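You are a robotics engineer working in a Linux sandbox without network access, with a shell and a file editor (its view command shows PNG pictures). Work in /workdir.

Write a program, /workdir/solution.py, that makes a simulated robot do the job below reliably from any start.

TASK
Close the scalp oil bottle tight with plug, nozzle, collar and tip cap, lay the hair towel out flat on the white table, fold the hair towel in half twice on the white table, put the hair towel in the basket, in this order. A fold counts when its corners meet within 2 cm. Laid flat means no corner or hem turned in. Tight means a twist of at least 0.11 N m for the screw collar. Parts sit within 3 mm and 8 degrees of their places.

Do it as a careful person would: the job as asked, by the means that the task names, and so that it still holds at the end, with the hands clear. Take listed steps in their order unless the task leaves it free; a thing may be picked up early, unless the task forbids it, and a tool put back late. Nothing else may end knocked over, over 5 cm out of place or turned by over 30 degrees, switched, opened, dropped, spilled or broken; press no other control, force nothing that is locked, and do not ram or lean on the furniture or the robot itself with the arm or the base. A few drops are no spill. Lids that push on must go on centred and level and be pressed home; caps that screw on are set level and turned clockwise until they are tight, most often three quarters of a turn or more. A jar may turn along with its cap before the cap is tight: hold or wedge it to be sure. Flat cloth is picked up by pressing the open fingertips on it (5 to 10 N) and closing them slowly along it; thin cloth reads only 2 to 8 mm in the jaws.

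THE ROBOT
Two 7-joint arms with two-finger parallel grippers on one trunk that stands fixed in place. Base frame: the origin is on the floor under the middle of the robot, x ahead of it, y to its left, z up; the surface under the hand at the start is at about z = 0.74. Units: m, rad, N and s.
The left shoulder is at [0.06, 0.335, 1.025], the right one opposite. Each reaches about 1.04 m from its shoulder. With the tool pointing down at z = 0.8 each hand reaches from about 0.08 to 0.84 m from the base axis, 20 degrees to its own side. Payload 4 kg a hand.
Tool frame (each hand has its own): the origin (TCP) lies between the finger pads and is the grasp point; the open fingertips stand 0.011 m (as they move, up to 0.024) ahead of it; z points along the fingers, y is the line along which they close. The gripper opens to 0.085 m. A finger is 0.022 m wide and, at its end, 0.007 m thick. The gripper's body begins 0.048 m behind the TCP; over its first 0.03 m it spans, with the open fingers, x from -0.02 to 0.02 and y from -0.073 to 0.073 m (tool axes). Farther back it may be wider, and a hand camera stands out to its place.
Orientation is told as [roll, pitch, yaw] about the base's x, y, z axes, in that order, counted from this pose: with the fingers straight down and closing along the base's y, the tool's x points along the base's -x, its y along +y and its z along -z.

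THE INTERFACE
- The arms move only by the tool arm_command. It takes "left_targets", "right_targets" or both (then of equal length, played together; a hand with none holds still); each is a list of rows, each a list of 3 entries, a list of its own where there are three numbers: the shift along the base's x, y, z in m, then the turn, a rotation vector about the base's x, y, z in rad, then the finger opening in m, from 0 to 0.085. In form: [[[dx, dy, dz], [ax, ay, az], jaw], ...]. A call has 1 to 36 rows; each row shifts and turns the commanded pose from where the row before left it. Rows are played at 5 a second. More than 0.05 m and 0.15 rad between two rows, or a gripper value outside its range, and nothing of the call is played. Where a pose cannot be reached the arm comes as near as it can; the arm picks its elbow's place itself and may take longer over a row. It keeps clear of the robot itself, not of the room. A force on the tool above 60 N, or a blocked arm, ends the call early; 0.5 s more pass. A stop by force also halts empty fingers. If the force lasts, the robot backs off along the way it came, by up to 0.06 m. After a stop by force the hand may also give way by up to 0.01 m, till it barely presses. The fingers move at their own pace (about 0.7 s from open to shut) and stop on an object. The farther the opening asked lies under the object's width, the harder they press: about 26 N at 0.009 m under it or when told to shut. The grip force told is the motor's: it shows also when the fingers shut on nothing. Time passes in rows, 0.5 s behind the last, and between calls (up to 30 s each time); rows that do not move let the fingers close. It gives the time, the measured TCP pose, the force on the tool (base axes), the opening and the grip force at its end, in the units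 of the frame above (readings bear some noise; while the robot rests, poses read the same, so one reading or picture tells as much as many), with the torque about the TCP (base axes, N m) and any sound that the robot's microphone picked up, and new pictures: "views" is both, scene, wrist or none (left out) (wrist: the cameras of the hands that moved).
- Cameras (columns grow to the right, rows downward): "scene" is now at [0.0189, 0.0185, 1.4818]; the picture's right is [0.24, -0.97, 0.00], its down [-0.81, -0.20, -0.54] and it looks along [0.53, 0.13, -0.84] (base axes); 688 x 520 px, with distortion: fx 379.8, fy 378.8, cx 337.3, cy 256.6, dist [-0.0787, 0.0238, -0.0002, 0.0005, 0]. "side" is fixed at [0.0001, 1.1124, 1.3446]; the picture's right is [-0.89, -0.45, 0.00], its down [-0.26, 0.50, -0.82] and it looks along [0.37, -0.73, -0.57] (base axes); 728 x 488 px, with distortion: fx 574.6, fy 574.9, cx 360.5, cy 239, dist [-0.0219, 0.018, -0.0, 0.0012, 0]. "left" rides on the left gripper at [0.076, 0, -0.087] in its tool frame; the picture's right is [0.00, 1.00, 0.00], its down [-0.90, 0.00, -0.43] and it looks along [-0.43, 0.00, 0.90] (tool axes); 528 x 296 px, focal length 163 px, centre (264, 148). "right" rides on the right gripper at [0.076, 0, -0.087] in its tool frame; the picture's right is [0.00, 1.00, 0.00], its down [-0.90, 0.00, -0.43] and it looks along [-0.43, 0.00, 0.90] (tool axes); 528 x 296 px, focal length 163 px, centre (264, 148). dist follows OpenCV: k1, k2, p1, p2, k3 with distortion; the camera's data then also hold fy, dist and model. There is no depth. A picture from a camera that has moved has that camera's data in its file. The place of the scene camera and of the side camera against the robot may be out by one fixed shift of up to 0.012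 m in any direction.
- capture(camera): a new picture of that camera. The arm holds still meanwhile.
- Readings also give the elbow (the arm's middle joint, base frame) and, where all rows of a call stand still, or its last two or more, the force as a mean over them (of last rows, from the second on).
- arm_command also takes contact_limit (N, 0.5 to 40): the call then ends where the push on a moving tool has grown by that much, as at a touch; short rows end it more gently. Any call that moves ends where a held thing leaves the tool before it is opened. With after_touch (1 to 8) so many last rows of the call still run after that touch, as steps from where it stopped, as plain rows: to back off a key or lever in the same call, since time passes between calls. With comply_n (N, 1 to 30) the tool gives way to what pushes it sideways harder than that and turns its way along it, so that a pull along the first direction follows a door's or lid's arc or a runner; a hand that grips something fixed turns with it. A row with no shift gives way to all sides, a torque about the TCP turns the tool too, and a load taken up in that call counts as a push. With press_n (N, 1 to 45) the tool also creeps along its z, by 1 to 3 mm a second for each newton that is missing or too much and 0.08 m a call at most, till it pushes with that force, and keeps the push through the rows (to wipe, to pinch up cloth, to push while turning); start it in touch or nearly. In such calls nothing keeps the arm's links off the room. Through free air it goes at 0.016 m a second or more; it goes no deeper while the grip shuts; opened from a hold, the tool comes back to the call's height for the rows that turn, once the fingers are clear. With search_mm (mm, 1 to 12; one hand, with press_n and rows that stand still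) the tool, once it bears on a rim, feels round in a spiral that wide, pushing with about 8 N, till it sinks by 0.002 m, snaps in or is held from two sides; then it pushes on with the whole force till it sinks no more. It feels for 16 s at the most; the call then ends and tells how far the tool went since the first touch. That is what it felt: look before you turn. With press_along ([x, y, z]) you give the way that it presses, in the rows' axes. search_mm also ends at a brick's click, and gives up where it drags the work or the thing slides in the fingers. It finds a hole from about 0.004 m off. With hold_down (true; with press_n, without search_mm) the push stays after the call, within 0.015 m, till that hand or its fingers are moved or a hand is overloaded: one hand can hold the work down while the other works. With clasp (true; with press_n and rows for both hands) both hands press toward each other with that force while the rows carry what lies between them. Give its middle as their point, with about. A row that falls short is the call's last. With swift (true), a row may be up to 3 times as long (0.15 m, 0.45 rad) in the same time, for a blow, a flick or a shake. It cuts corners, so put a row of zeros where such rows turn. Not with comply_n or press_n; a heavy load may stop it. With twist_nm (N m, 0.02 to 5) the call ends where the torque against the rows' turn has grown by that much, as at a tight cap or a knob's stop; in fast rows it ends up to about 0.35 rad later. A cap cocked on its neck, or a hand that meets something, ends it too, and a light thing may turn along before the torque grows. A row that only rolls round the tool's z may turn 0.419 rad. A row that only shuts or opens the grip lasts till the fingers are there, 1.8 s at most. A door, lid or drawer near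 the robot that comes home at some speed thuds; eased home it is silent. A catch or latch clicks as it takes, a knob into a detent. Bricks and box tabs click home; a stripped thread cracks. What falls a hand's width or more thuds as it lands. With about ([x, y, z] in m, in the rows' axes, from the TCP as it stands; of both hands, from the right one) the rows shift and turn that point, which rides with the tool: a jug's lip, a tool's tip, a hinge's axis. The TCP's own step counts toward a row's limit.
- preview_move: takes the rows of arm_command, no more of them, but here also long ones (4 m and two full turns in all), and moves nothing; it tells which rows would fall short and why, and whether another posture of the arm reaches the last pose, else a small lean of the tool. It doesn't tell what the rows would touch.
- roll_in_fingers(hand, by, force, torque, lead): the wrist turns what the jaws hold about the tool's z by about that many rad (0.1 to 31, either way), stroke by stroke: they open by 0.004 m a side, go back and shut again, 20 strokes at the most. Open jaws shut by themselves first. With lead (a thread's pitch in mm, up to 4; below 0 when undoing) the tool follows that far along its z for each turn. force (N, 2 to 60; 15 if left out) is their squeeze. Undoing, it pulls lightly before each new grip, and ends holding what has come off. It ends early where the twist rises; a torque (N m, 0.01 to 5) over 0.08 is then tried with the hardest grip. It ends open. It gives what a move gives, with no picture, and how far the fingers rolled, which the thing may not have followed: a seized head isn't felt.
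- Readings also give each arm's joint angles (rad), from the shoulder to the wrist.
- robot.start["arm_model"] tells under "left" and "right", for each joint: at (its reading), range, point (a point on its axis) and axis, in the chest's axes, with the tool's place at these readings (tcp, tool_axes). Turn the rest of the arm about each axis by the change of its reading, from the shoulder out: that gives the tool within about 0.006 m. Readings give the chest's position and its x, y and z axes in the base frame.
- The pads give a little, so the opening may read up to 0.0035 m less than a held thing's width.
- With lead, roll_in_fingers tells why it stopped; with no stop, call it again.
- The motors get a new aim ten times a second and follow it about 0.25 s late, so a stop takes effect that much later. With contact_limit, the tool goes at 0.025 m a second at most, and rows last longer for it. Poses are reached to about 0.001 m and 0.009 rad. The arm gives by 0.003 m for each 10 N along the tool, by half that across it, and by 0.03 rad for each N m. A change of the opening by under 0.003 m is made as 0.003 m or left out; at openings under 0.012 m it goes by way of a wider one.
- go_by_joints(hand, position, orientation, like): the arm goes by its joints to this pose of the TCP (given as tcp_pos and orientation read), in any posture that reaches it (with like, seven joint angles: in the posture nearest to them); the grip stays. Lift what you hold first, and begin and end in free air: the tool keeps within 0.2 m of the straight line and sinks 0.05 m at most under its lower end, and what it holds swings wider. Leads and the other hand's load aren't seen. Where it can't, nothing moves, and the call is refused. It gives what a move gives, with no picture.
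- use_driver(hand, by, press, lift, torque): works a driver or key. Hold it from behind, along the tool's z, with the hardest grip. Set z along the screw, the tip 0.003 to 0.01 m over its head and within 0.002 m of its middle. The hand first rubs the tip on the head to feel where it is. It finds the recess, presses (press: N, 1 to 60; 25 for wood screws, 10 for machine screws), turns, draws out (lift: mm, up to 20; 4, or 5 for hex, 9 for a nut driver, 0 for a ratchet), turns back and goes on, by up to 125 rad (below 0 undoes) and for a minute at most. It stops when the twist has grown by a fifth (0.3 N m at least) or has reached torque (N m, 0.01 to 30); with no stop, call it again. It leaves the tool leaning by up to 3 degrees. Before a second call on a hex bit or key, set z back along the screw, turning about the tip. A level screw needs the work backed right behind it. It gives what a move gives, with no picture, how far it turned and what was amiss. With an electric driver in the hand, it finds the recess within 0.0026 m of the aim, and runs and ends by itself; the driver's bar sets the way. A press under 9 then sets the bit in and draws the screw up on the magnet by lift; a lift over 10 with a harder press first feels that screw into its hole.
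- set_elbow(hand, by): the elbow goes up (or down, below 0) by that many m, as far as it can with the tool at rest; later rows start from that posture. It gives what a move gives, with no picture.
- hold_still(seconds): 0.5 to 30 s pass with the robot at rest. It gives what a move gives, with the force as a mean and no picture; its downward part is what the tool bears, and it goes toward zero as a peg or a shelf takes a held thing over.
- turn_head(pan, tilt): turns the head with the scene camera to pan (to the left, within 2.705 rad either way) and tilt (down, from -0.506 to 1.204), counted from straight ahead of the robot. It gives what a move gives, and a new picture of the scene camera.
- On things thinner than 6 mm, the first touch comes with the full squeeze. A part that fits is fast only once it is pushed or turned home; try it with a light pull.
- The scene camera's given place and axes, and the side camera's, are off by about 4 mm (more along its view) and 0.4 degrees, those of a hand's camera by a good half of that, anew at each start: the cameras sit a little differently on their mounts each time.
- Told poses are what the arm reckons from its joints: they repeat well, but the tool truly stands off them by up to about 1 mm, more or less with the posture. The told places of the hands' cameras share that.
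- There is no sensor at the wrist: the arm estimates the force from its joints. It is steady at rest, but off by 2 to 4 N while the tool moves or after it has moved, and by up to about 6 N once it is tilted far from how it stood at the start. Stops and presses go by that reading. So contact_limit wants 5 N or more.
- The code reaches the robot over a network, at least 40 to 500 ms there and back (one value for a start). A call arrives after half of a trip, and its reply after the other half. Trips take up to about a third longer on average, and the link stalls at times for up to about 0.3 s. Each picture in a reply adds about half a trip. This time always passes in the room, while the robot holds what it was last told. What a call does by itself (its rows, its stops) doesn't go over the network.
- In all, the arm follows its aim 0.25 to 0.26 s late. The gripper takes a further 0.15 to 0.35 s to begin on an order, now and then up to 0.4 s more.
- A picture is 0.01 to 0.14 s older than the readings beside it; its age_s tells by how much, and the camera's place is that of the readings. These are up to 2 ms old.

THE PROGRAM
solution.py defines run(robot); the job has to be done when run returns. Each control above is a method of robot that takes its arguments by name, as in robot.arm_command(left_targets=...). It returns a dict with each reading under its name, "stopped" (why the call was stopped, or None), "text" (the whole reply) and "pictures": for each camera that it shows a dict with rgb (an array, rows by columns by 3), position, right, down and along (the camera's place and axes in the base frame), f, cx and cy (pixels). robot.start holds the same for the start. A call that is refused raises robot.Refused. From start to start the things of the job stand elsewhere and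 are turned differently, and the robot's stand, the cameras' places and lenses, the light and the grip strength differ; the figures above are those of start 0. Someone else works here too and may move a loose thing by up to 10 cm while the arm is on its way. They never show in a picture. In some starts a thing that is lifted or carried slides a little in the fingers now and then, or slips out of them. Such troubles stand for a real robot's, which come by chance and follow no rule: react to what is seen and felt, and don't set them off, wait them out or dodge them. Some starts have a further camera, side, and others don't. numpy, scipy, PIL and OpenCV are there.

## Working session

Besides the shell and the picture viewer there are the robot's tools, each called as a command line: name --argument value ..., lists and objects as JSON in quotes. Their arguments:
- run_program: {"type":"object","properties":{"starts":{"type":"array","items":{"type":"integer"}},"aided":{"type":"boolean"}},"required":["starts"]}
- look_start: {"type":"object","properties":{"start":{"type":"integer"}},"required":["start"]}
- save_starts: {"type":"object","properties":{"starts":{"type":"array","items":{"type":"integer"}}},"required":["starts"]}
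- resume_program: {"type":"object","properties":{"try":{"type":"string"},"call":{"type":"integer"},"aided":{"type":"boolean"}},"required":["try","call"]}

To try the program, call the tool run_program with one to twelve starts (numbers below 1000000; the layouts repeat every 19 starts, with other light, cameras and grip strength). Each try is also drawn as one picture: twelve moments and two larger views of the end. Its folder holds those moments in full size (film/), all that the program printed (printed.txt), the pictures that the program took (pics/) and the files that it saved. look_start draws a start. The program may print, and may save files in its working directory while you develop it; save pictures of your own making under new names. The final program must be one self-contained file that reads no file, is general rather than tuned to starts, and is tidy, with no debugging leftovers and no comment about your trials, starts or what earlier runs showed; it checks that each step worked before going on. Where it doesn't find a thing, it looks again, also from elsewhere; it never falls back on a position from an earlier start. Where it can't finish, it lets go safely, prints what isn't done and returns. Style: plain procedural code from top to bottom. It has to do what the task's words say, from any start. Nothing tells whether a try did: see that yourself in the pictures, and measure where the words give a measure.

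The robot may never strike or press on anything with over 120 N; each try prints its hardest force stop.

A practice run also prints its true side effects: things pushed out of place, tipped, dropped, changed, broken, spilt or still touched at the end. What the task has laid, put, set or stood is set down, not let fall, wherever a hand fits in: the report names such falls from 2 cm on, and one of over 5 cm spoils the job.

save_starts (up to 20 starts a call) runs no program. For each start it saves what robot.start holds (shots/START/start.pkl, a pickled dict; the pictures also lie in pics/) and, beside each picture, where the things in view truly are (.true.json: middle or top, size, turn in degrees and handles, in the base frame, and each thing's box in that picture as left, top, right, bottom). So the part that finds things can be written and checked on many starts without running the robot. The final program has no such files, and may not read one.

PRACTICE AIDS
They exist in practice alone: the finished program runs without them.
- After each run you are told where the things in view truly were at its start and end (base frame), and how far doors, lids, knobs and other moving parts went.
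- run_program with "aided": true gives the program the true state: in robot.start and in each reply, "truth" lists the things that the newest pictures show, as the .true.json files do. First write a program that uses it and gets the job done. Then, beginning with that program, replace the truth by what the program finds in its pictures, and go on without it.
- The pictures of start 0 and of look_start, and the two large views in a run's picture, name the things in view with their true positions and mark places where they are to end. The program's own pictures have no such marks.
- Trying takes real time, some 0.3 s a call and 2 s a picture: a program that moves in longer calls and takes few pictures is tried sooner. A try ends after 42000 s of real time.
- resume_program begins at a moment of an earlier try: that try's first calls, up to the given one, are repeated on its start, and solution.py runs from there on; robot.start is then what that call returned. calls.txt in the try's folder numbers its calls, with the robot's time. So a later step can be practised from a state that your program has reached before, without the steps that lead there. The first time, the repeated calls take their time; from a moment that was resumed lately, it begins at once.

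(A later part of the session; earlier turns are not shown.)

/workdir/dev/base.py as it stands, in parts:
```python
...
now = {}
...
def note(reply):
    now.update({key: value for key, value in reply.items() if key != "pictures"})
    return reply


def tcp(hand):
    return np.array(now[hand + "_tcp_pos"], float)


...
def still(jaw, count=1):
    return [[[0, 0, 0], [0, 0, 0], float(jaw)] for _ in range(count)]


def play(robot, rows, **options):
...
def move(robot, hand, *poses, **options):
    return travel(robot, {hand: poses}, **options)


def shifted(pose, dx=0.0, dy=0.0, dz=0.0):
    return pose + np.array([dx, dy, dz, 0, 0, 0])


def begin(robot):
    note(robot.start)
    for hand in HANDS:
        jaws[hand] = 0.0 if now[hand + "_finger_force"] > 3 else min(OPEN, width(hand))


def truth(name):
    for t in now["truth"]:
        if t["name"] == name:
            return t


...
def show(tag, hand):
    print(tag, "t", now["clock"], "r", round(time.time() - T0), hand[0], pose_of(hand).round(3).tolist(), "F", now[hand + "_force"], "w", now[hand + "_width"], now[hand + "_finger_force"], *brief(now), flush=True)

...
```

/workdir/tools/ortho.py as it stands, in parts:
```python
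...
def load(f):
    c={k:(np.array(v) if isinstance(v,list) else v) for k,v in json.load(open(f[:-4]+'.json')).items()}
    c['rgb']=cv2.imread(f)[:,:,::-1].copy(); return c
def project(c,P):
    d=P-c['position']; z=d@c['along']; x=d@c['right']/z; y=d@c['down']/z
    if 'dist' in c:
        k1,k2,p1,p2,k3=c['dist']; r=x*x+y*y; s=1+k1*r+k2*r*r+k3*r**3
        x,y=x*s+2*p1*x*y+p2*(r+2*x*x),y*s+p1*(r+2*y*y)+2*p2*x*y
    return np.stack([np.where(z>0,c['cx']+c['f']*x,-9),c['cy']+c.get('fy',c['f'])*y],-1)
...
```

View /workdir/v/a.png

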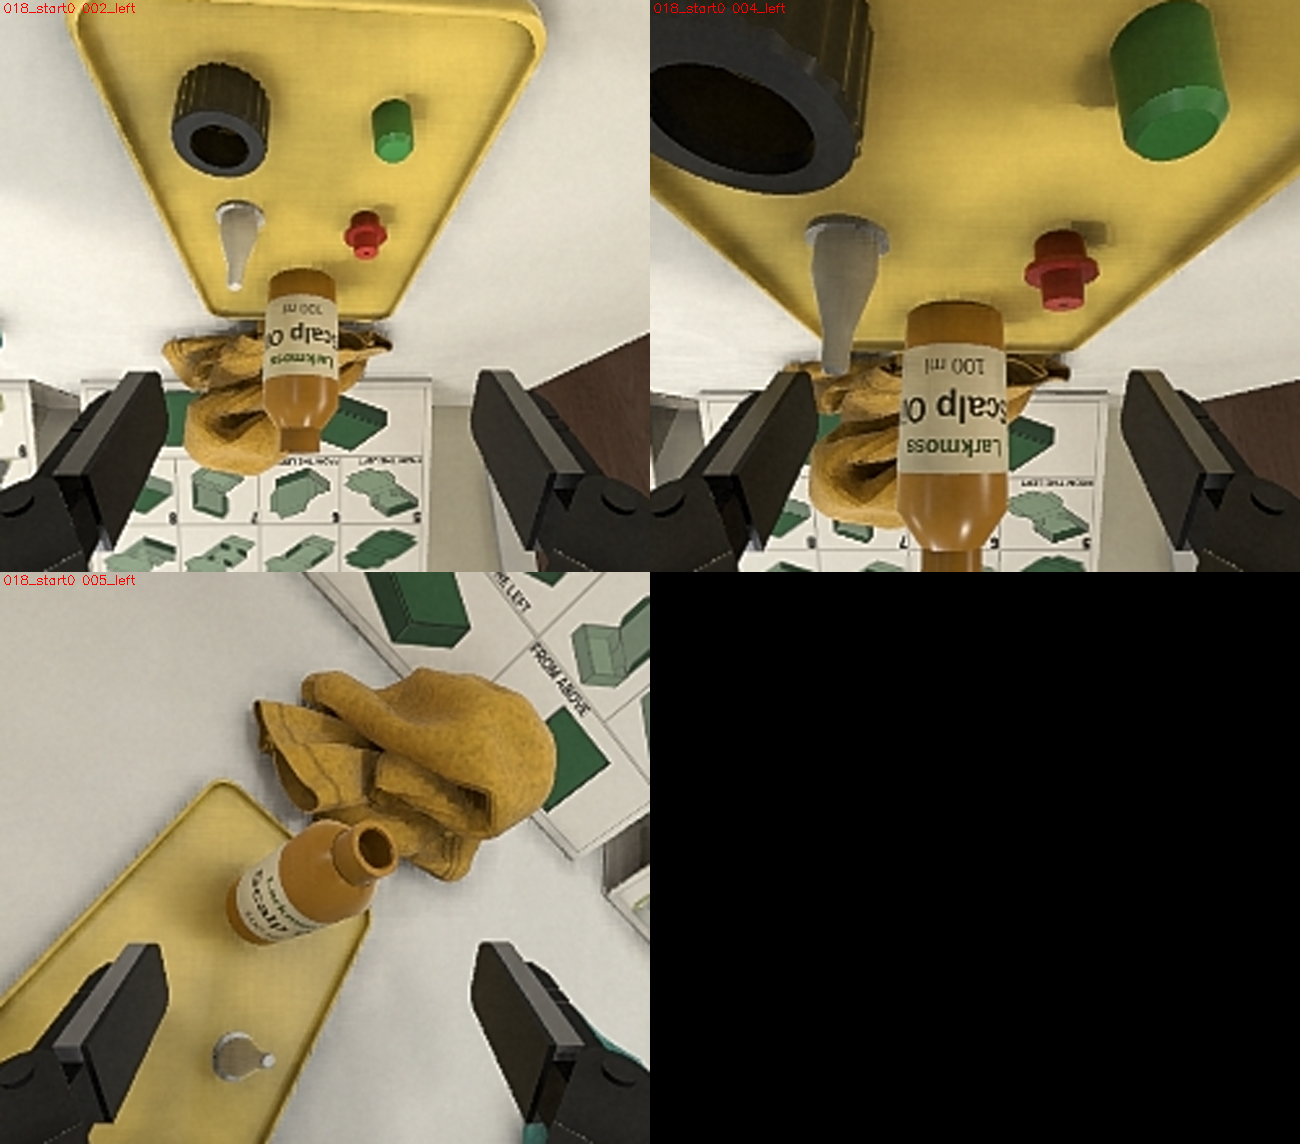

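```bash
cd /workdir && cat > /tmp/prof.py <<'EOF'
import sys; sys.path.insert(0,'tools')
from ortho import *
c=load('runs/018_start0/pics/004_left.png'); print({k:v for k,v in c.items() if k!='rgb'})
outs=[]
for f,cen,H,R in (('004',(0.496,0.510),0.028,0.016),('004',(0.492,0.452),0.048,0.016),('002',(0.564,0.478),0.11,0.03)):
    c=load(f'runs/018_start0/pics/{f}_left.png')
    d=np.array(cen)-c['position'][:2]; d/=np.linalg.norm(d); n=np.array([d[1],-d[0]])
    res=(H+0.008)/700
    Z,S=np.meshgrid(np.arange(0.744+H,0.736,-res),np.arange(-R,R,res),indexing='ij')
    P=np.stack([cen[0]+S*n[0],cen[1]+S*n[1],Z],-1)
    uv=project(c,P).astype(np.float32)
    im=cv2.remap(c['rgb'][:,:,::-1].copy(),uv[...,0],uv[...,1],cv2.INTER_CUBIC)[:700]
    st=0.002 if H<0.05 else 0.005
    for z in np.arange(0,H,st):
        v=int((H-z)/res); cv2.line(im,(0,v),(30,v),(255,0,0),1); cv2.putText(im,'%d'%round(z*1000),(32,v+4),0,.4,(255,0,0))
        for s in np.arange(-R,R,st): cv2.circle(im,(int((s+R)/res),v),1,(255,0,0),-1)
    outs.append(im)
cv2.imwrite('v/a.png',np.hstack(outs))
EOF
python3 /tmp/prof.py; python3 -c "
import pickle,numpy as np,json,glob
for k in range(19):
    t={}
    for f in glob.glob(f'shots/{k}/pics/*.true.json'):
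        for x in json.load(open(f))['things']: t.setdefault(x['name'],x)
    if 'scalp oil bottle' not in t: print(k,'none'); continue
    b=np.array(t['scalp oil bottle']['centre'])
    print(k,b,t['scalp oil bottle']['size'],round(np.linalg.norm(b-[.06,-.335,1.025]),3),t['small yellow tray']['yaw'],[ (np.array(t[n]['centre'])-b)[:2].round(3).tolist() if n in t else None for n in ('drip plug','nozzle','screw collar','tip cap')], [t[n]['size'][1:] for n in ('drip plug','nozzle','screw collar','tip cap') if n in t] if k<3 else '')
"
```

```text
{'position': array([0.3855, 0.4854, 0.7999]), 'right': array([ 0.008 ,  1.    , -0.0043]), 'down': array([0.3185, 0.0015, 0.948 ]), 'along': array([ 0.9479, -0.009 , -0.3185]), 'f': 163.0, 'cx': 264.0, 'cy': 148.0, 'age_s': 0.044}
0 [0.564 0.478 0.794] [0.042, 0.042, 0.1] 0.984 -93.0 [[-0.068, 0.032], [-0.072, -0.026], [-0.133, -0.021], [-0.128, 0.035]] [[0.02, 0.019], [0.022, 0.038], [0.03, 0.019], [0.014, 0.016]]
1 [0.496 0.366 0.794] [0.042, 0.042, 0.1] 0.857 -94.0 [[-0.068, 0.033], [-0.072, -0.025], [-0.134, -0.018], [-0.128, 0.037]] [[0.02, 0.019], [0.022, 0.038], [0.03, 0.019], [0.014, 0.016]]
2 [0.469 0.514 0.794] [0.042, 0.042, 0.1] 0.97 -94.0 [[-0.068, 0.033], [-0.072, -0.025], [-0.133, -0.019], [-0.128, 0.037]] [[0.02, 0.019], [0.022, 0.038], [0.03, 0.019], [0.014, 0.016]]
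3 [0.544 0.415 0.794] [0.042, 0.042, 0.1] 0.922 -101.0 [[-0.064, 0.04], [-0.074, -0.017], [-0.135, -0.003], [-0.123, 0.051]] 
4 [0.519 0.526 0.794] [0.042, 0.042, 0.1] 1.003 -94.0 [[-0.068, 0.033], [-0.073, -0.025], [-0.134, -0.018], [-0.128, 0.038]] 
5 [0.56  0.626 0.794] [0.042, 0.042, 0.1] 1.108 -64.0 [[-0.075, -0.005], [-0.05, -0.057], [-0.107, -0.082], [-0.129, -0.031]] 
6 [0.557 0.481 0.794] [0.042, 0.042, 0.1] 0.983 -91.0 [[-0.069, 0.029], [-0.07, -0.029], [-0.132, -0.026], [-0.129, 0.03]] 
7 [0.492 0.481 0.794] [0.042, 0.042, 0.1] 0.952 -86.0 [[-0.072, 0.022], [-0.068, -0.035], [-0.13, -0.038], [-0.132, 0.018]] 
8 [0.529 0.418 0.794] [0.042, 0.042, 0.1] 0.917 -103.0 [[-0.062, 0.042], [-0.075, -0.014], [-0.135, 0.001], [-0.121, 0.055]] 
9 [0.543 0.455 0.794] [0.042, 0.042, 0.1] 0.954 -75.0 [[-0.075, 0.009], [-0.06, -0.047], [-0.12, -0.061], [-0.133, -0.006]] Traceback (most recent call last):
  File "<string>", line 9, in <module>
    print(k,b,t['scalp oil bottle']['size'],round(np.linalg.norm(b-[.06,-.335,1.025]),3),t['small yellow tray']['yaw'],[ (np.array(t[n]['centre'])-b)[:2].round(3).tolist() if n in t else None for n in ('drip plug','nozzle','screw collar','tip cap')], [t[n]['size'][1:] for n in ('drip plug','nozzle','screw collar','tip cap') if n in t] if k<3 else '')
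                                                                                         ~^^^^^^^^^^^^^^^^^^^^^
KeyError: 'small yellow tray'
```

View /workdir/v/a.png

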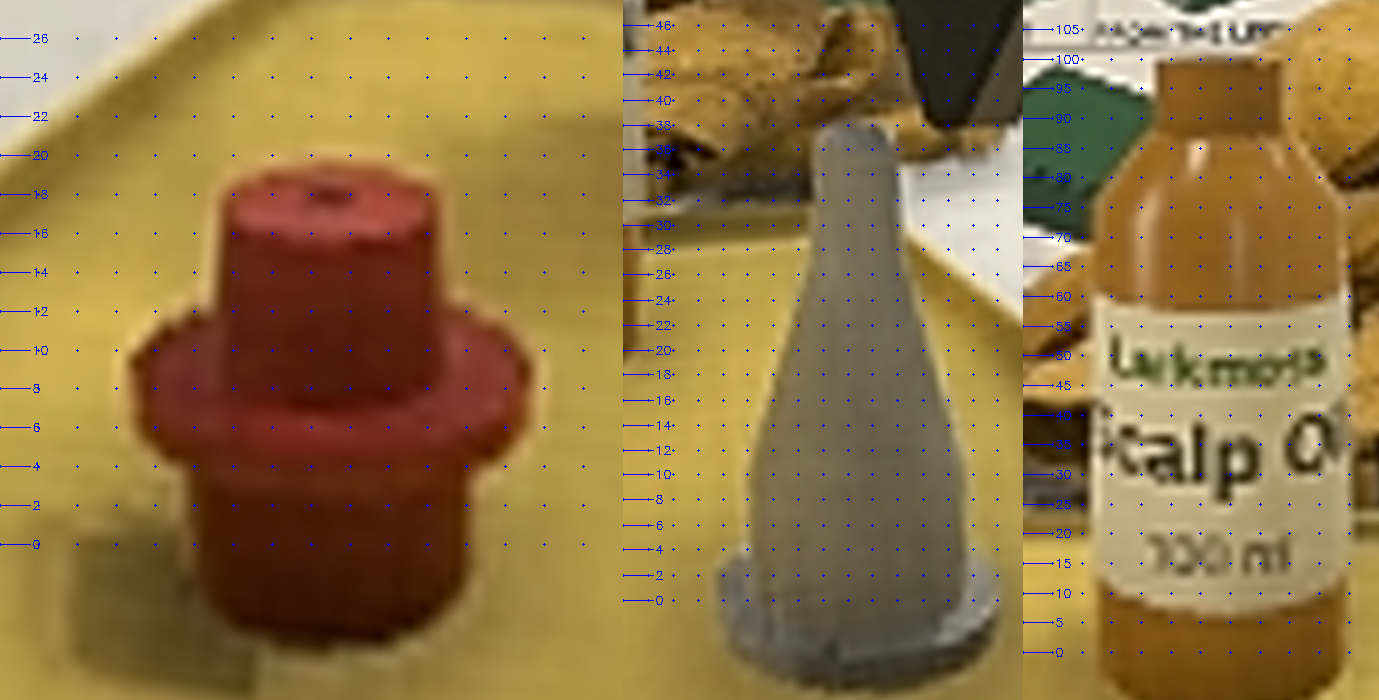

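```bash
cd /workdir
cat > dev/b1.py <<'EOF'

FLOOR = 0.744
PARTS = {"drip plug": (0.011, 0.0110, 0.092), "nozzle": (0.017, 0.003, 0.102), "screw collar": (0.030, 0.004, 0.088), "tip cap": (0.014, 0.003, 0.126)}


def ahead(w):
    return float(np.interp(w, [0, 0.015, 0.03, 0.05, 0.06, 0.085], [0.024, 0.0238, 0.023, 0.0205, 0.019, 0.011]))


def state(tag):
    print("   ", tag, [(t["name"][:6], t["centre"], t.get("yaw"), t.get("tilt"), {k: v for k, v in t.items() if k not in ("name", "centre", "yaw", "tilt", "size", "box", "foot_top_z")}) for t in now["truth"] if t["name"] in PARTS or "bottle" in t["name"]], flush=True)


def run(robot):
    begin(robot)
    h = "left"
    T = {t["name"]: np.array(t["centre"]) for t in now["truth"] if "centre" in t}
    b = T["scalp oil bottle"]
    yaw = -0.05
    for name, (d, tips, seat) in PARTS.items():
        c = T[name]
        z = FLOOR + tips + ahead(d)
        p = np.array([c[0], c[1], z, yaw, 0, 0])
        top = np.array([b[0], b[1], z + seat, yaw, 0, 0])
        move(robot, h, np.array([c[0], c[1], 0.93, yaw, 0, 0]), shifted(p, dz=0.04), jaw=d + 0.016)
        move(robot, h, p, step=0.02); show(name + " at", h)
        play(robot, {h: still(0)}, views="wrist"); show("gripped", h); state("g")
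        move(robot, h, np.array([c[0], c[1], top[2] + 0.06, yaw, 0, 0]), shifted(top, dz=0.06))
        move(robot, h, shifted(top, dz=0.06 if name == "screw collar" else 0.02), views="wrist"); show("above", h); state("a")
        move(robot, h, shifted(top, dz=-0.004), step=0.004, contact_limit=6, views="wrist"); show("touch", h); print("over seat", tcp(h)[2] - top[2]); state("t")
        if name == "screw collar":
            for k in range(3):
                r = note(robot.roll_in_fingers(hand=h, by=6.0, force=15, torque=0.05, lead=2.5)); show("rolled", h); print(now[h + "_moment"])
                note(robot.capture(camera="left")); state("r")
                if "twist" in r["text"]:
                    break
            play(robot, {h: still(0)})
            play(robot, {h: still(0, 8)}, press_n=30); show("pressed", h); print(now[h + "_moment"])
            for k in range(5):
                play(robot, {h: still(0, 1) + [[[0, 0, 0], [0, 0, -0.04], 0.0]] * 3 + still(0, 2)}, press_n=30, views="wrist"); show("twist", h); print(now[h + "_moment"]); state("w")
        else:
            play(robot, {h: still(0, 8)}, press_n=25, views="wrist"); show("pressed", h); print("over seat", tcp(h)[2] - top[2]); state("p")
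        play(robot, {h: still(d + 0.016)})
        move(robot, h, np.array([b[0], b[1], 0.95, yaw, 0, 0]), views="wrist"); state("done")
EOF
cat dev/base.py dev/b1.py > solution.py
```

```text
(no output)
```

run_program --starts '[0]' --aided true

```text
start 0: the program ran to its end; ended at 83 s after 48 calls; force stops 0; side effects: oil tip on the floor; picture: runs/019_start0/film.png
truly, at the start (base frame, m): scalp oil bottle middle [0.564, 0.478, 0.794], turned -93.0 degrees; nozzle middle [0.492, 0.452, 0.763], turned -93.0 degrees; drip plug middle [0.496, 0.51, 0.753], turned -93.0 degrees; screw collar middle [0.431, 0.457, 0.753], turned -93.0 degrees; tip cap middle [0.436, 0.513, 0.752], turned -93.0 degrees; hair towel middle [0.529, 0.164, 0.766], its own corners [[0.596, 0.236, 0.743], [0.527, 0.178, 0.743], [0.398, 0.239, 0.743], [0.573, 0.116, 0.783]], 20% lying open; white table top [0.665, 0.172, 0.74], turned 90.0 degrees; towel basket top [0.495, -0.188, 0.744], turned -90.0 degrees; small yellow tray middle [0.504, 0.481, 0.745], turned -93.0 degrees; yellow t-shirt middle [0.722, 0.433, 0.772], its own corners (two of the hem, then the upper outer ends) [[0.801, 0.437, 0.741], [0.729, 0.429, 0.741], [0.673, 0.531, 0.741], [0.777, 0.356, 0.741]], the middle of its top edge [0.638, 0.456, 0.745], 21% lying open; basket middle [0.495, -0.188, 0.762], turned -90.0 degrees
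truly, at the end (base frame, m): scalp oil bottle middle [0.57, 0.48, 0.794], turned -98.0 degrees; nozzle middle [0.57, 0.48, 0.865], turned -100.0 degrees; drip plug middle [0.57, 0.48, 0.844], turned -100.0 degrees; screw collar middle [0.503, 0.517, 0.753], turned -87.0 degrees; tip cap middle [-0.312, 0.749, 0.009], turned -113.0 degrees; hair towel middle [0.529, 0.164, 0.766], its own corners [[0.596, 0.236, 0.743], [0.527, 0.178, 0.743], [0.398, 0.239, 0.743], [0.573, 0.116, 0.783]], 20% lying open; white table top [0.665, 0.172, 0.74], turned 90.0 degrees; towel basket top [0.495, -0.188, 0.744], turned -90.0 degrees; small yellow tray middle [0.506, 0.481, 0.745], turned -93.0 degrees; yellow t-shirt middle [0.722, 0.433, 0.772], its own corners (two of the hem, then the upper outer ends) [[0.801, 0.437, 0.741], [0.729, 0.429, 0.741], [0.673, 0.531, 0.741], [0.777, 0.356, 0.741]], the middle of its top edge [0.638, 0.456, 0.745], 21% lying open; basket middle [0.495, -0.188, 0.762], turned -90.0 degrees; leaflet middle [0.924, 0.412, 0.873], turned -90.0 degrees
9] w 0.0 15.8
[-0.11, -0.34, -0.06]
    w [('scalp ', [0.57, 0.479, 0.794], -99.0, 0, {}), ('nozzle', [0.571, 0.48, 0.864], -100.0, 2, {}), ('drip p', [0.57, 0.479, 0.844], -100.0, 2, {}), ('screw ', [0.503, 0.517, 0.753], -87.0, 0, {}), ('tip ca', [0.438, 0.513, 0.752], -93.0, 0, {})]
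    done [('scalp ', [0.57, 0.48, 0.794], -99.0, 0, {}), ('nozzle', [0.57, 0.48, 0.865], -100.0, 0, {}), ('drip p', [0.57, 0.48, 0.844], -100.0, 0, {}), ('screw ', [0.503, 0.517, 0.753], -87.0, 0, {}), ('tip ca', [0.438, 0.513, 0.752], -93.0, 0, {})]
tip cap at t 69.8 r 426 l [0.436, 0.513, 0.77, -0.05, 0.0, 0.0] F [-0.3, 0.6, -0.3] w 0.0304 0.1
gripped t 71.8 r 434 l [0.435, 0.513, 0.771, -0.049, 0.0, 0.0] F [0.4, 0.7, -0.7] w 0.0137 25.3
    g [('scalp ', [0.57, 0.48, 0.794], -99.0, 0, {}), ('nozzle', [0.57, 0.48, 0.865], -100.0, 0, {}), ('drip p', [0.57, 0.48, 0.844], -100.0, 0, {}), ('screw ', [0.503, 0.517, 0.753], -87.0, 0, {}), ('tip ca', [0.437, 0.513, 0.752], -93.0, 0, {})]
above t 75.1 r 448 l [0.563, 0.478, 0.918, -0.049, -0.0, -0.002] F [-0.4, -0.1, 1.9] w 0.0137 25.6
    a [('scalp ', [0.57, 0.48, 0.794], -99.0, 0, {}), ('nozzle', [0.57, 0.48, 0.865], -100.0, 0, {}), ('drip p', [0.57, 0.48, 0.844], -100.0, 0, {}), ('screw ', [0.503, 0.517, 0.753], -87.0, 0, {}), ('tip ca', [0.565, 0.478, 0.899], -93.0, 0, {})]
touch t 76.8 r 457 l [0.564, 0.478, 0.91, -0.049, 0.0, 0.0] F [0.5, 1.2, 1.3] w 0.0137 26.1 stopped in row 4 (left hand): the force on the tool changed by as much as was asked; the commanded pose now lies on the row's line, as far along as the tool got
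over seat 0.013486666666666647
    t [('scalp ', [0.57, 0.48, 0.794], -99.0, 0, {}), ('nozzle', [0.57, 0.48, 0.865], -100.0, 0, {}), ('drip p', [0.57, 0.48, 0.844], -100.0, 0, {}), ('screw ', [0.503, 0.517, 0.753], -87.0, 0, {}), ('tip ca', [0.566, 0.478, 0.892], -93.0, 0, {})]
pressed t 79.2 r 479 l [0.566, 0.479, 0.899, -0.047, 0.001, -0.016] F [-3.1, 0.7, 23.9] w 0.0133 25.7
over seat 0.002386666666666648
    p [('scalp ', [0.571, 0.479, 0.794], -99.0, 1, {}), ('nozzle', [0.573, 0.479, 0.864], -100.0, 2, {}), ('drip p', [0.571, 0.479, 0.844], -100.0, 2, {}), ('screw ', [0.503, 0.517, 0.753], -87.0, 0, {}), ('tip ca', [0.564, 0.479, 0.882], -86.0, 72, {})]
    done [('scalp ', [0.57, 0.48, 0.794], -98.0, 0, {}), ('nozzle', [0.57, 0.48, 0.865], -100.0, 0, {}), ('drip p', [0.57, 0.48, 0.844], -100.0, 0, {}), ('screw ', [0.503, 0.517, 0.753], -87.0, 0, {}), ('tip ca', [-0.278, 0.716, 0.019], -141.0, 80, {})]
```

```bash
cd /workdir && cut -c1-330 runs/019_start0/printed.txt | sed "s/, {})/)/g" | head -64; ls runs/019_start0/pics | grep png | tr '\n' ' '
```

```text
drip plug at t 3.1 r 9 l [0.496, 0.51, 0.779, -0.051, 0.004, 0.007] F [-0.1, -0.8, 0.5] w 0.0276 0.1
gripped t 4.6 r 15 l [0.496, 0.51, 0.78, -0.05, 0.003, 0.005] F [0.1, 0.0, 4.5] w 0.0116 25.3
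    g [('scalp ', [0.564, 0.478, 0.794], -93.0, 0), ('nozzle', [0.492, 0.452, 0.763], -93.0, 0), ('drip p', [0.496, 0.51, 0.753], -93.0, 0), ('screw ', [0.431, 0.457, 0.753], -93.0, 0), ('tip ca', [0.436, 0.513, 0.752], -93.0, 0)]
above t 7.5 r 30 l [0.564, 0.478, 0.89, -0.049, -0.003, -0.002] F [0.2, 1.2, 1.0] w 0.0116 26.1
    a [('scalp ', [0.564, 0.478, 0.794], -93.0, 0), ('nozzle', [0.492, 0.452, 0.763], -93.0, 0), ('drip p', [0.564, 0.478, 0.863], -93.0, 0), ('screw ', [0.431, 0.457, 0.753], -93.0, 0), ('tip ca', [0.436, 0.513, 0.752], -93.0, 0)]
touch t 9.5 r 41 l [0.565, 0.478, 0.877, -0.051, 0.007, -0.004] F [0.6, 1.6, 1.1] w 0.0116 25.6 stopped in row 6 (left hand): the force on the tool changed by as much as was asked; the commanded pose now lies on the row's line, as far along as the tool got
over seat 0.006146666666666745
    t [('scalp ', [0.564, 0.478, 0.794], -93.0, 0), ('nozzle', [0.492, 0.452, 0.763], -93.0, 0), ('drip p', [0.564, 0.478, 0.85], -93.0, 1), ('screw ', [0.431, 0.457, 0.753], -93.0, 0), ('tip ca', [0.436, 0.513, 0.752], -93.0, 0)]
pressed t 11.9 r 58 l [0.567, 0.478, 0.871, -0.051, 0.007, -0.008] F [-3.1, 0.5, 24.7] w 0.0116 26.1 heard: snap
over seat -0.0002533333333332166
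    p [('scalp ', [0.565, 0.478, 0.794], -93.0, 1), ('nozzle', [0.493, 0.452, 0.763], -93.0, 0), ('drip p', [0.566, 0.478, 0.844], -94.0, 1), ('screw ', [0.431, 0.457, 0.753], -93.0, 0), ('tip ca', [0.436, 0.513, 0.752], -93.0, 0)]
    done [('scalp ', [0.565, 0.478, 0.794], -93.0, 0), ('nozzle', [0.493, 0.452, 0.763], -93.0, 0), ('drip p', [0.565, 0.478, 0.844], -94.0, 0), ('screw ', [0.431, 0.457, 0.753], -93.0, 0), ('tip ca', [0.436, 0.513, 0.752], -93.0, 0)]
nozzle at t 18.4 r 87 l [0.491, 0.452, 0.77, -0.049, -0.004, -0.003] F [1.0, 1.3, 1.5] w 0.0331 0.0
gripped t 19.7 r 94 l [0.492, 0.452, 0.771, -0.049, 0.004, -0.004] F [0.1, 3.0, 2.5] w 0.0168 25.4
    g [('scalp ', [0.565, 0.478, 0.794], -93.0, 0), ('nozzle', [0.492, 0.452, 0.763], -93.0, 0), ('drip p', [0.565, 0.478, 0.844], -94.0, 0), ('screw ', [0.502, 0.516, 0.753], -87.0, 0), ('tip ca', [0.436, 0.513, 0.752], -93.0, 0)]
above t 22.5 r 108 l [0.564, 0.478, 0.892, -0.049, 0.005, -0.002] F [-1.1, 1.9, 0.3] w 0.0168 25.8
    a [('scalp ', [0.565, 0.478, 0.794], -93.0, 0), ('nozzle', [0.565, 0.478, 0.884], -93.0, 0), ('drip p', [0.565, 0.478, 0.844], -94.0, 0), ('screw ', [0.502, 0.516, 0.753], -87.0, 0), ('tip ca', [0.436, 0.513, 0.752], -93.0, 0)]
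touch t 24.8 r 122 l [0.565, 0.477, 0.873, -0.049, 0.004, -0.0] F [-0.3, 0.6, 1.9] w 0.0168 25.9 stopped in row 6 (left hand): the force on the tool changed by as much as was asked; the commanded pose now lies on the row's line, as far along as the tool got
over seat 0.0004066666666666663
    t [('scalp ', [0.565, 0.478, 0.794], -93.0, 0), ('nozzle', [0.565, 0.477, 0.865], -93.0, 0), ('drip p', [0.565, 0.478, 0.844], -94.0, 0), ('screw ', [0.502, 0.516, 0.753], -87.0, 0), ('tip ca', [0.436, 0.513, 0.752], -93.0, 0)]
pressed t 27.2 r 149 l [0.566, 0.478, 0.872, -0.049, 0.006, -0.014] F [-3.6, -0.1, 25.6] w 0.0168 25.8
over seat -0.00019333333333326763
    p [('scalp ', [0.567, 0.478, 0.794], -93.0, 1), ('nozzle', [0.567, 0.478, 0.864], -93.0, 1), ('drip p', [0.568, 0.479, 0.844], -94.0, 1), ('screw ', [0.502, 0.517, 0.753], -87.0, 0), ('tip ca', [0.436, 0.513, 0.752], -93.0, 0)]
    done [('scalp ', [0.566, 0.478, 0.794], -93.0, 0), ('nozzle', [0.567, 0.479, 0.865], -93.0, 0), ('drip p', [0.566, 0.478, 0.844], -94.0, 0), ('screw ', [0.502, 0.517, 0.753], -87.0, 0), ('tip ca', [0.437, 0.513, 0.752], -93.0, 0)]
screw collar at t 34.2 r 183 l [0.431, 0.457, 0.771, -0.054, 0.0, 0.001] F [0.2, 3.3, 2.3] w 0.046 0.1
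gripped t 35.9 r 188 l [0.431, 0.457, 0.771, -0.054, 0.0, 0.0] F [0.3, 3.3, 2.1] w 0.0 19.8
    g [('scalp ', [0.566, 0.478, 0.794], -93.0, 0), ('nozzle', [0.567, 0.479, 0.865], -93.0, 0), ('drip p', [0.566, 0.478, 0.844], -94.0, 0), ('screw ', [0.502, 0.517, 0.753], -87.0, 0), ('tip ca', [0.437, 0.513, 0.752], -93.0, 0)]
above t 39.0 r 198 l [0.564, 0.478, 0.919, -0.052, 0.002, 0.002] F [1.3, -0.6, 0.0] w 0.0 19.8
    a [('scalp ', [0.566, 0.478, 0.794], -93.0, 0), ('nozzle', [0.567, 0.479, 0.865], -93.0, 0), ('drip p', [0.566, 0.478, 0.844], -94.0, 0), ('screw ', [0.502, 0.517, 0.753], -87.0, 0), ('tip ca', [0.437, 0.513, 0.752], -93.0, 0)]
touch t 40.9 r 207 l [0.564, 0.478, 0.908, -0.045, 0.003, -0.004] F [-0.2, 0.7, 0.0] w 0.0 20.0 stopped in row 6 (left hand): the force on the tool changed by as much as was asked; the commanded pose now lies on the row's line, as far along as the tool got
over seat 0.048800000000000066
    t [('scalp ', [0.566, 0.479, 0.794], -93.0, 0), ('nozzle', [0.567, 0.479, 0.865], -93.0, 1), ('drip p', [0.567, 0.479, 0.844], -94.0, 0), ('screw ', [0.502, 0.517, 0.753], -87.0, 0), ('tip ca', [0.437, 0.513, 0.752], -93.0, 0)]
rolled t 43.2 r 223 l [0.564, 0.478, 0.908, -0.045, 0.003, -0.004] F [-0.1, 0.7, -0.1] w 0.0 20.1 fingers rolled: 0.0 strokes: 0 stopped: the jaws are shut, and hold nothing
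[0.05, 0.02, 0.09]
    r [('scalp ', [0.567, 0.479, 0.794], -93.0, 0), ('nozzle', [0.567, 0.479, 0.865], -93.0, 1), ('drip p', [0.567, 0.479, 0.844], -93.0, 0), ('screw ', [0.502, 0.517, 0.753], -87.0, 0), ('tip ca', [0.437, 0.513, 0.752], -93.0, 0)]
rolled t 45.6 r 243 l [0.564, 0.478, 0.908, -0.045, 0.003, -0.004] F [-0.2, 0.7, 0.0] w 0.0 19.8 fingers rolled: 0.0 strokes: 0 stopped: the jaws are shut, and hold nothing
[0.06, 0.01, 0.09]
    r [('scalp ', [0.567, 0.479, 0.794], -93.0, 0), ('nozzle', [0.567, 0.48, 0.865], -93.0, 1), ('drip p', [0.567, 0.479, 0.844], -93.0, 0), ('screw ', [0.502, 0.517, 0.753], -87.0, 0), ('tip ca', [0.437, 0.513, 0.752], -93.0, 0)]
rolled t 48.3 r 269 l [0.564, 0.478, 0.908, -0.045, 0.003, -0.004] F [-0.1, 0.8, -0.1] w 0.0 20.2 fingers rolled: 0.0 strokes: 0 stopped: the jaws are shut, and hold nothing
[0.04, 0.02, 0.1]
    r [('scalp ', [0.567, 0.479, 0.794], -93.0, 0), ('nozzle', [0.567, 0.48, 0.865], -93.0, 1), ('drip p', [0.567, 0.479, 0.844], -93.0, 0), ('screw ', [0.502, 0.517, 0.753], -87.0, 0), ('tip ca', [0.437, 0.513, 0.752], -93.0, 0)]
pressed t 51.7 r 299 l [0.567, 0.48, 0.907, -0.045, 0.009, -0.024] F [-1.3, 1.9, 30.0] w 0.0 15.7
[-0.08, 0.0, -0.14]
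twist t 53.8 r 319 l [0.566, 0.48, 0.907, -0.162, 0.005, -0.027] F [-1.8, 1.9, 30.9] w 0.0 16.1
[-0.15, 0.0, -0.05]
    w [('scalp ', [0.568, 0.479, 0.794], -94.0, 1), ('nozzle', [0.57, 0.481, 0.864], -95.0, 2), ('drip p', [0.569, 0.48, 0.844], -95.0, 2), ('screw ', [0.502, 0.517, 0.753], -87.0, 0), ('tip ca', [0.437, 0.513, 0.752], -93.0, 0)]
twist t 55.7 r 337 l [0.567, 0.48, 0.907, -0.286, 0.005, -0.025] F [-2.0, 1.6, 29.2] w 0.0 15.8
[-0.2, -0.06, 0.0]
    w [('scalp ', [0.569, 0.48, 0.794], -96.0, 1), ('nozzle', [0.57, 0.481, 0.864], -96.0, 2), ('drip p', [0.569, 0.48, 0.844], -96.0, 2), ('screw ', [0.503, 0.517, 0.753], -87.0, 0), ('tip ca', [0.437, 0.513, 0.752], -93.0, 0)]
twist t 57.7 r 354 l [0.567, 0.48, 0.907, -0.405, 0.007, -0.029] F [-1.1, 0.0, 29.5] w 0.0 16.2
[0.11, -0.03, 0.05]
    w [('scalp ', [0.569, 0.48, 0.794], -97.0, 0), ('nozzle', [0.571, 0.481, 0.864], -98.0, 2), ('drip p', [0.57, 0.48, 0.844], -98.0, 2), ('screw ', [0.503, 0.517, 0.753], -87.0, 0), ('tip ca', [0.437, 0.513, 0.752], -93.0, 0)]
twist t 59.7 r 374 l [0.567, 0.48, 0.907, -0.522, 0.004, -0.024] F [-1.5, 1.2, 29.1] w 0.0 16.0
[-0.14, -0.19, -0.14]
    w [('scalp ', [0.569, 0.48, 0.794], -98.0, 0), ('nozzle', [0.571, 0.481, 0.864], -99.0, 2), ('drip p', [0.57, 0.48, 0.844], -99.0, 2), ('screw ', [0.503, 0.517, 0.753], -87.0, 0), ('tip ca', [0.437, 0.513, 0.752], -93.0, 0)]
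twist t 61.6 r 393 l [0.567, 0.48, 0.907, -0.642, 0.005, -0.033] F [-2.1, 1.6, 29.9] w 0.0 15.8
[-0.11, -0.34, -0.06]
    w [('scalp ', [0.57, 0.479, 0.794], -99.0, 0), ('nozzle', [0.571, 0.48, 0.864], -100.0, 2), ('drip p', [0.57, 0.479, 0.844], -100.0, 2), ('screw ', [0.503, 0.517, 0.753], -87.0, 0), ('tip ca', [0.438, 0.513, 0.752], -93.0, 0)]
    done [('scalp ', [0.57, 0.48, 0.794], -99.0, 0), ('nozzle', [0.57, 0.48, 0.865], -100.0, 0), ('drip p', [0.57, 0.48, 0.844], -100.0, 0), ('screw ', [0.503, 0.517, 0.753], -87.0, 0), ('tip ca', [0.438, 0.513, 0.752], -93.0, 0)]
tip cap at t 69.8 r 426 l [0.436, 0.513, 0.77, -0.05, 0.0, 0.0] F [-0.3, 0.6, -0.3] w 0.0304 0.1
gripped t 71.8 r 434 l [0.435, 0.513, 0.771, -0.049, 0.0, 0.0] F [0.4, 0.7, -0.7] w 0.0137 25.3
    g [('scalp ', [0.57, 0.48, 0.794], -99.0, 0), ('nozzle', [0.57, 0.48, 0.865], -100.0, 0), ('drip p', [0.57, 0.48, 0.844], -100.0, 0), ('screw ', [0.503, 0.517, 0.753], -87.0, 0), ('tip ca', [0.437, 0.513, 0.752], -93.0, 0)]
above t 75.1 r 448 l [0.563, 0.478, 0.918, -0.049, -0.0, -0.002] F [-0.4, -0.1, 1.9] w 0.0137 25.6
    a [('scalp ', [0.57, 0.48, 0.794], -99.0, 0), ('nozzle', [0.57, 0.48, 0.865], -100.0, 0), ('drip p', [0.57, 0.48, 0.844], -100.0, 0), ('screw ', [0.503, 0.517, 0.753], -87.0, 0), ('tip ca', [0.565, 0.478, 0.899], -93.0, 0)]
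000_left.png 000_right.png 000_scene.png 000_side.png 003_left.png 006_left.png 007_left.png 008_left.png 011_left.png 015_left.png 017_left.png 019_left.png 020_left.png 023_left.png 026_left.png 029_left.png 030_left.png 033_left.png 035_left.png 038_left.png 041_left.png 043_left.png 044_left.png 045_left.png 047_left.png 049_left.png 053_left.png 056_left.png 057_left.png 058_left.png 061_left.png 
```

```bash
cd /workdir && cut -c1-150 runs/019_start0/calls.txt | head -24; cat > dev/b2.py <<'EOF'

FLOOR = 0.744
PARTS = {"drip plug": (0.011, 0.0110, 0.092), "nozzle": (0.017, 0.003, 0.102), "screw collar": (0.030, 0.004, 0.088), "tip cap": (0.014, 0.003, 0.126)}


def ahead(w):
    return float(np.interp(w, [0, 0.015, 0.03, 0.05, 0.06, 0.085], [0.024, 0.0238, 0.023, 0.0205, 0.019, 0.011]))


def state(tag):
    print("   ", tag, *[f'{t["name"][:6]} {np.round(np.array(t["centre"]) * 1000).astype(int).tolist()} {t.get("yaw")} {t.get("tilt")};' for t in now["truth"] if t["name"] in PARTS or "bottle" in t["name"]], flush=True)


def run(robot):
    begin(robot)
    h = "left"
    yaw = -0.05
    for name, (d, tips, seat) in list(PARTS.items())[2:]:
        move(robot, h, np.array([0.53, 0.5, 0.96, yaw, 0, 0]), views="wrist")
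        c = truth(name)["centre"]
        z = FLOOR + tips + ahead(d)
        p = np.array([c[0] - 0.0005, c[1], z, yaw, 0, 0])
        move(robot, h, np.array([c[0], c[1], 0.93, yaw, 0, 0]), shifted(p, dz=0.04), jaw=d + 0.016)
        move(robot, h, p, step=0.02); show(name + " at", h)
        play(robot, {h: still(0)}, views="wrist"); show("gripped", h); state("g")
        b = truth("nozzle")["centre"]
        top = np.array([b[0] - 0.0005, b[1], z + seat, yaw, 0, 0])
        move(robot, h, np.array([c[0], c[1], top[2] + 0.07, yaw, 0, 0]), shifted(top, dz=0.07))
        move(robot, h, shifted(top, dz=0.025), step=0.02, views="wrist"); show("above", h); state("a")
        move(robot, h, shifted(top, dz=-0.004), step=0.004, contact_limit=6, views="wrist"); show("touch", h); print("over seat", tcp(h)[2] - top[2]); state("t")
        if name == "screw collar":
            move(robot, h, np.array([*tcp(h), -0.3, 0, 0])); state("turned")
            for k in range(3):
                r = note(robot.roll_in_fingers(hand=h, by=4.0, force=15, torque=0.03, lead=2.5)); show("rolled", h); print(now[h + "_moment"])
                note(robot.capture(camera="left")); state("r")
                if "twist" in r["text"]:
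                    break
            play(robot, {h: still(0)})
            play(robot, {h: still(0, 8)}, press_n=30); show("pressed", h); print(now[h + "_moment"])
            for k in range(6):
                play(robot, {h: still(0, 1) + [[[0, 0, 0], [0, 0, -0.05], 0.0]] * 3 + still(0, 2)}, press_n=30, views="wrist"); show("twist", h); print(now[h + "_moment"]); state("w")
        else:
            play(robot, {h: still(0, 8)}, press_n=20, views="wrist"); show("pressed", h); print("over seat", tcp(h)[2] - top[2]); state("p")
        play(robot, {h: still(d + 0.016)})
        move(robot, h, np.array([b[0], b[1], 0.95, yaw, 0, 0]), views="wrist"); state("done")
EOF
cat dev/base.py dev/b2.py > solution.py
```

```text
1 1.8 s arm_command
2 3.1 s arm_command
3 4.6 s arm_command
4 6.6 s arm_command
5 7.5 s arm_command
6 9.5 s arm_command
7 11.9 s arm_command
8 14.1 s arm_command
9 15.3 s arm_command
10 17.1 s arm_command
11 18.4 s arm_command
12 19.7 s arm_command
13 21.7 s arm_command
14 22.5 s arm_command
15 24.8 s arm_command
16 27.2 s arm_command
17 29.8 s arm_command
18 31.1 s arm_command
19 33.1 s arm_command
20 34.2 s arm_command
21 35.9 s arm_command
22 38.1 s arm_command
23 39.0 s arm_command
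24 40.9 s arm_command
```

resume_program --try "019_start0" --call 18 --aided true

```text
start 0: the program ran to its end; ended at 151 s after 35 calls; force stops 0; side effects: none; picture: runs/020_start0/film.png
truly, at the start (base frame, m): scalp oil bottle middle [0.564, 0.478, 0.794], turned -93.0 degrees; nozzle middle [0.492, 0.452, 0.763], turned -93.0 degrees; drip plug middle [0.496, 0.51, 0.753], turned -93.0 degrees; screw collar middle [0.431, 0.457, 0.753], turned -93.0 degrees; tip cap middle [0.436, 0.513, 0.752], turned -93.0 degrees; hair towel middle [0.529, 0.164, 0.766], its own corners [[0.596, 0.236, 0.743], [0.527, 0.178, 0.743], [0.398, 0.239, 0.743], [0.573, 0.116, 0.783]], 20% lying open; white table top [0.665, 0.172, 0.74], turned 90.0 degrees; towel basket top [0.495, -0.188, 0.744], turned -90.0 degrees; small yellow tray middle [0.504, 0.481, 0.745], turned -93.0 degrees; yellow t-shirt middle [0.722, 0.433, 0.772], its own corners (two of the hem, then the upper outer ends) [[0.801, 0.437, 0.741], [0.729, 0.429, 0.741], [0.673, 0.531, 0.741], [0.777, 0.356, 0.741]], the middle of its top edge [0.638, 0.456, 0.745], 21% lying open; basket middle [0.495, -0.188, 0.762], turned -90.0 degrees
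truly, at the end (base frame, m): scalp oil bottle middle [0.57, 0.474, 0.794], turned -102.0 degrees; nozzle middle [0.57, 0.474, 0.865], turned -103.0 degrees; drip plug middle [0.57, 0.474, 0.844], turned -102.0 degrees; screw collar middle [0.57, 0.474, 0.849], turned -108.0 degrees; tip cap middle [0.57, 0.473, 0.883], turned -70.0 degrees; hair towel middle [0.529, 0.164, 0.766], its own corners [[0.596, 0.236, 0.743], [0.527, 0.178, 0.743], [0.398, 0.239, 0.743], [0.573, 0.116, 0.783]], 20% lying open; white table top [0.665, 0.172, 0.74], turned 90.0 degrees; towel basket top [0.495, -0.188, 0.744], turned -90.0 degrees; small yellow tray middle [0.507, 0.474, 0.745], turned -92.0 degrees; yellow t-shirt middle [0.722, 0.433, 0.772], its own corners (two of the hem, then the upper outer ends) [[0.801, 0.437, 0.741], [0.729, 0.429, 0.741], [0.673, 0.531, 0.741], [0.777, 0.356, 0.741]], the middle of its top edge [0.638, 0.456, 0.745], 21% lying open; leaflet middle [0.924, 0.412, 0.873], turned -90.0 degrees; basket middle [0.495, -0.188, 0.762], turned -90.0 degrees
, 504, 752] -92.0 0;
twist t 118.1 r 877 l [0.571, 0.472, 0.85, -6.721, 0.005, -0.012] F [1.7, 0.1, 30.1] w 0.0289 25.9
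[-0.37, 0.26, -0.01]
    w scalp  [569, 473, 793] -95.0 0; nozzle [569, 472, 864] -95.0 0; drip p [569, 473, 844] -95.0 0; screw  [569, 473, 848] -100.0 0; tip ca [438, 504, 752] -92.0 0;
twist t 119.7 r 895 l [0.571, 0.472, 0.85, -6.854, 0.002, -0.018] F [3.1, -0.3, 26.4] w 0.0289 25.7 left hand out of reach, approached as far as the arm can: row 4 (row 4: joint 7 at its end (1 is at the shoulder); short by 0.0 m and 0.017 rad)
[-0.39, -0.06, -0.04]
    w scalp  [568, 473, 794] -102.0 0; nozzle [568, 472, 864] -102.0 0; drip p [568, 473, 844] -102.0 0; screw  [568, 473, 848] -108.0 0; tip ca [438, 504, 752] -92.0 0;
    done scalp  [569, 473, 794] -102.0 0; nozzle [570, 474, 865] -100.0 0; drip p [569, 473, 844] -102.0 0; screw  [569, 473, 849] -108.0 0; tip ca [438, 504, 752] -92.0 0;
tip cap at t 137.8 r 969 l [0.438, 0.504, 0.771, -0.045, 0.0, 0.0] F [1.1, 2.2, 0.7] w 0.03 0.0
gripped t 139.0 r 978 l [0.438, 0.504, 0.771, -0.045, 0.0, 0.0] F [0.9, 2.2, 0.8] w 0.0137 25.9
    g scalp  [569, 473, 794] -102.0 0; nozzle [570, 474, 865] -100.0 0; drip p [569, 473, 844] -102.0 0; screw  [569, 473, 849] -108.0 0; tip ca [438, 504, 752] -92.0 0;
above t 143.1 r 997 l [0.569, 0.475, 0.922, -0.052, 0.003, -0.002] F [0.0, 1.3, 0.9] w 0.0133 25.6
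    a scalp  [569, 473, 794] -102.0 0; nozzle [570, 474, 865] -100.0 0; drip p [569, 473, 844] -102.0 0; screw  [569, 473, 849] -108.0 0; tip ca [569, 475, 902] -63.0 0;
touch t 145.3 r 1011 l [0.57, 0.474, 0.904, -0.052, 0.003, -0.002] F [0.0, 1.0, 1.7] w 0.0133 25.5 stopped in row 7 (left hand): the force on the tool changed by as much as was asked; the commanded pose now lies on the row's line, as far along as the tool got
over seat 0.0069866666666666966
    t scalp  [569, 473, 794] -102.0 0; nozzle [570, 474, 865] -100.0 0; drip p [569, 473, 844] -102.0 0; screw  [569, 473, 849] -108.0 0; tip ca [570, 474, 884] -63.0 0;
pressed t 147.7 r 1036 l [0.571, 0.474, 0.901, -0.053, 0.006, -0.014] F [-2.9, 2.1, 18.8] w 0.0133 26.0 heard: snap
over seat 0.00438666666666665
    p scalp  [570, 474, 794] -102.0 0; nozzle [571, 474, 865] -101.0 2; drip p [570, 474, 844] -102.0 1; screw  [570, 474, 849] -108.0 1; tip ca [572, 474, 882] -68.0 2;
    done scalp  [570, 474, 794] -102.0 0; nozzle [570, 474, 865] -103.0 1; drip p [570, 474, 844] -102.0 1; screw  [570, 474, 849] -108.0 0; tip ca [570, 473, 883] -70.0 1;
```

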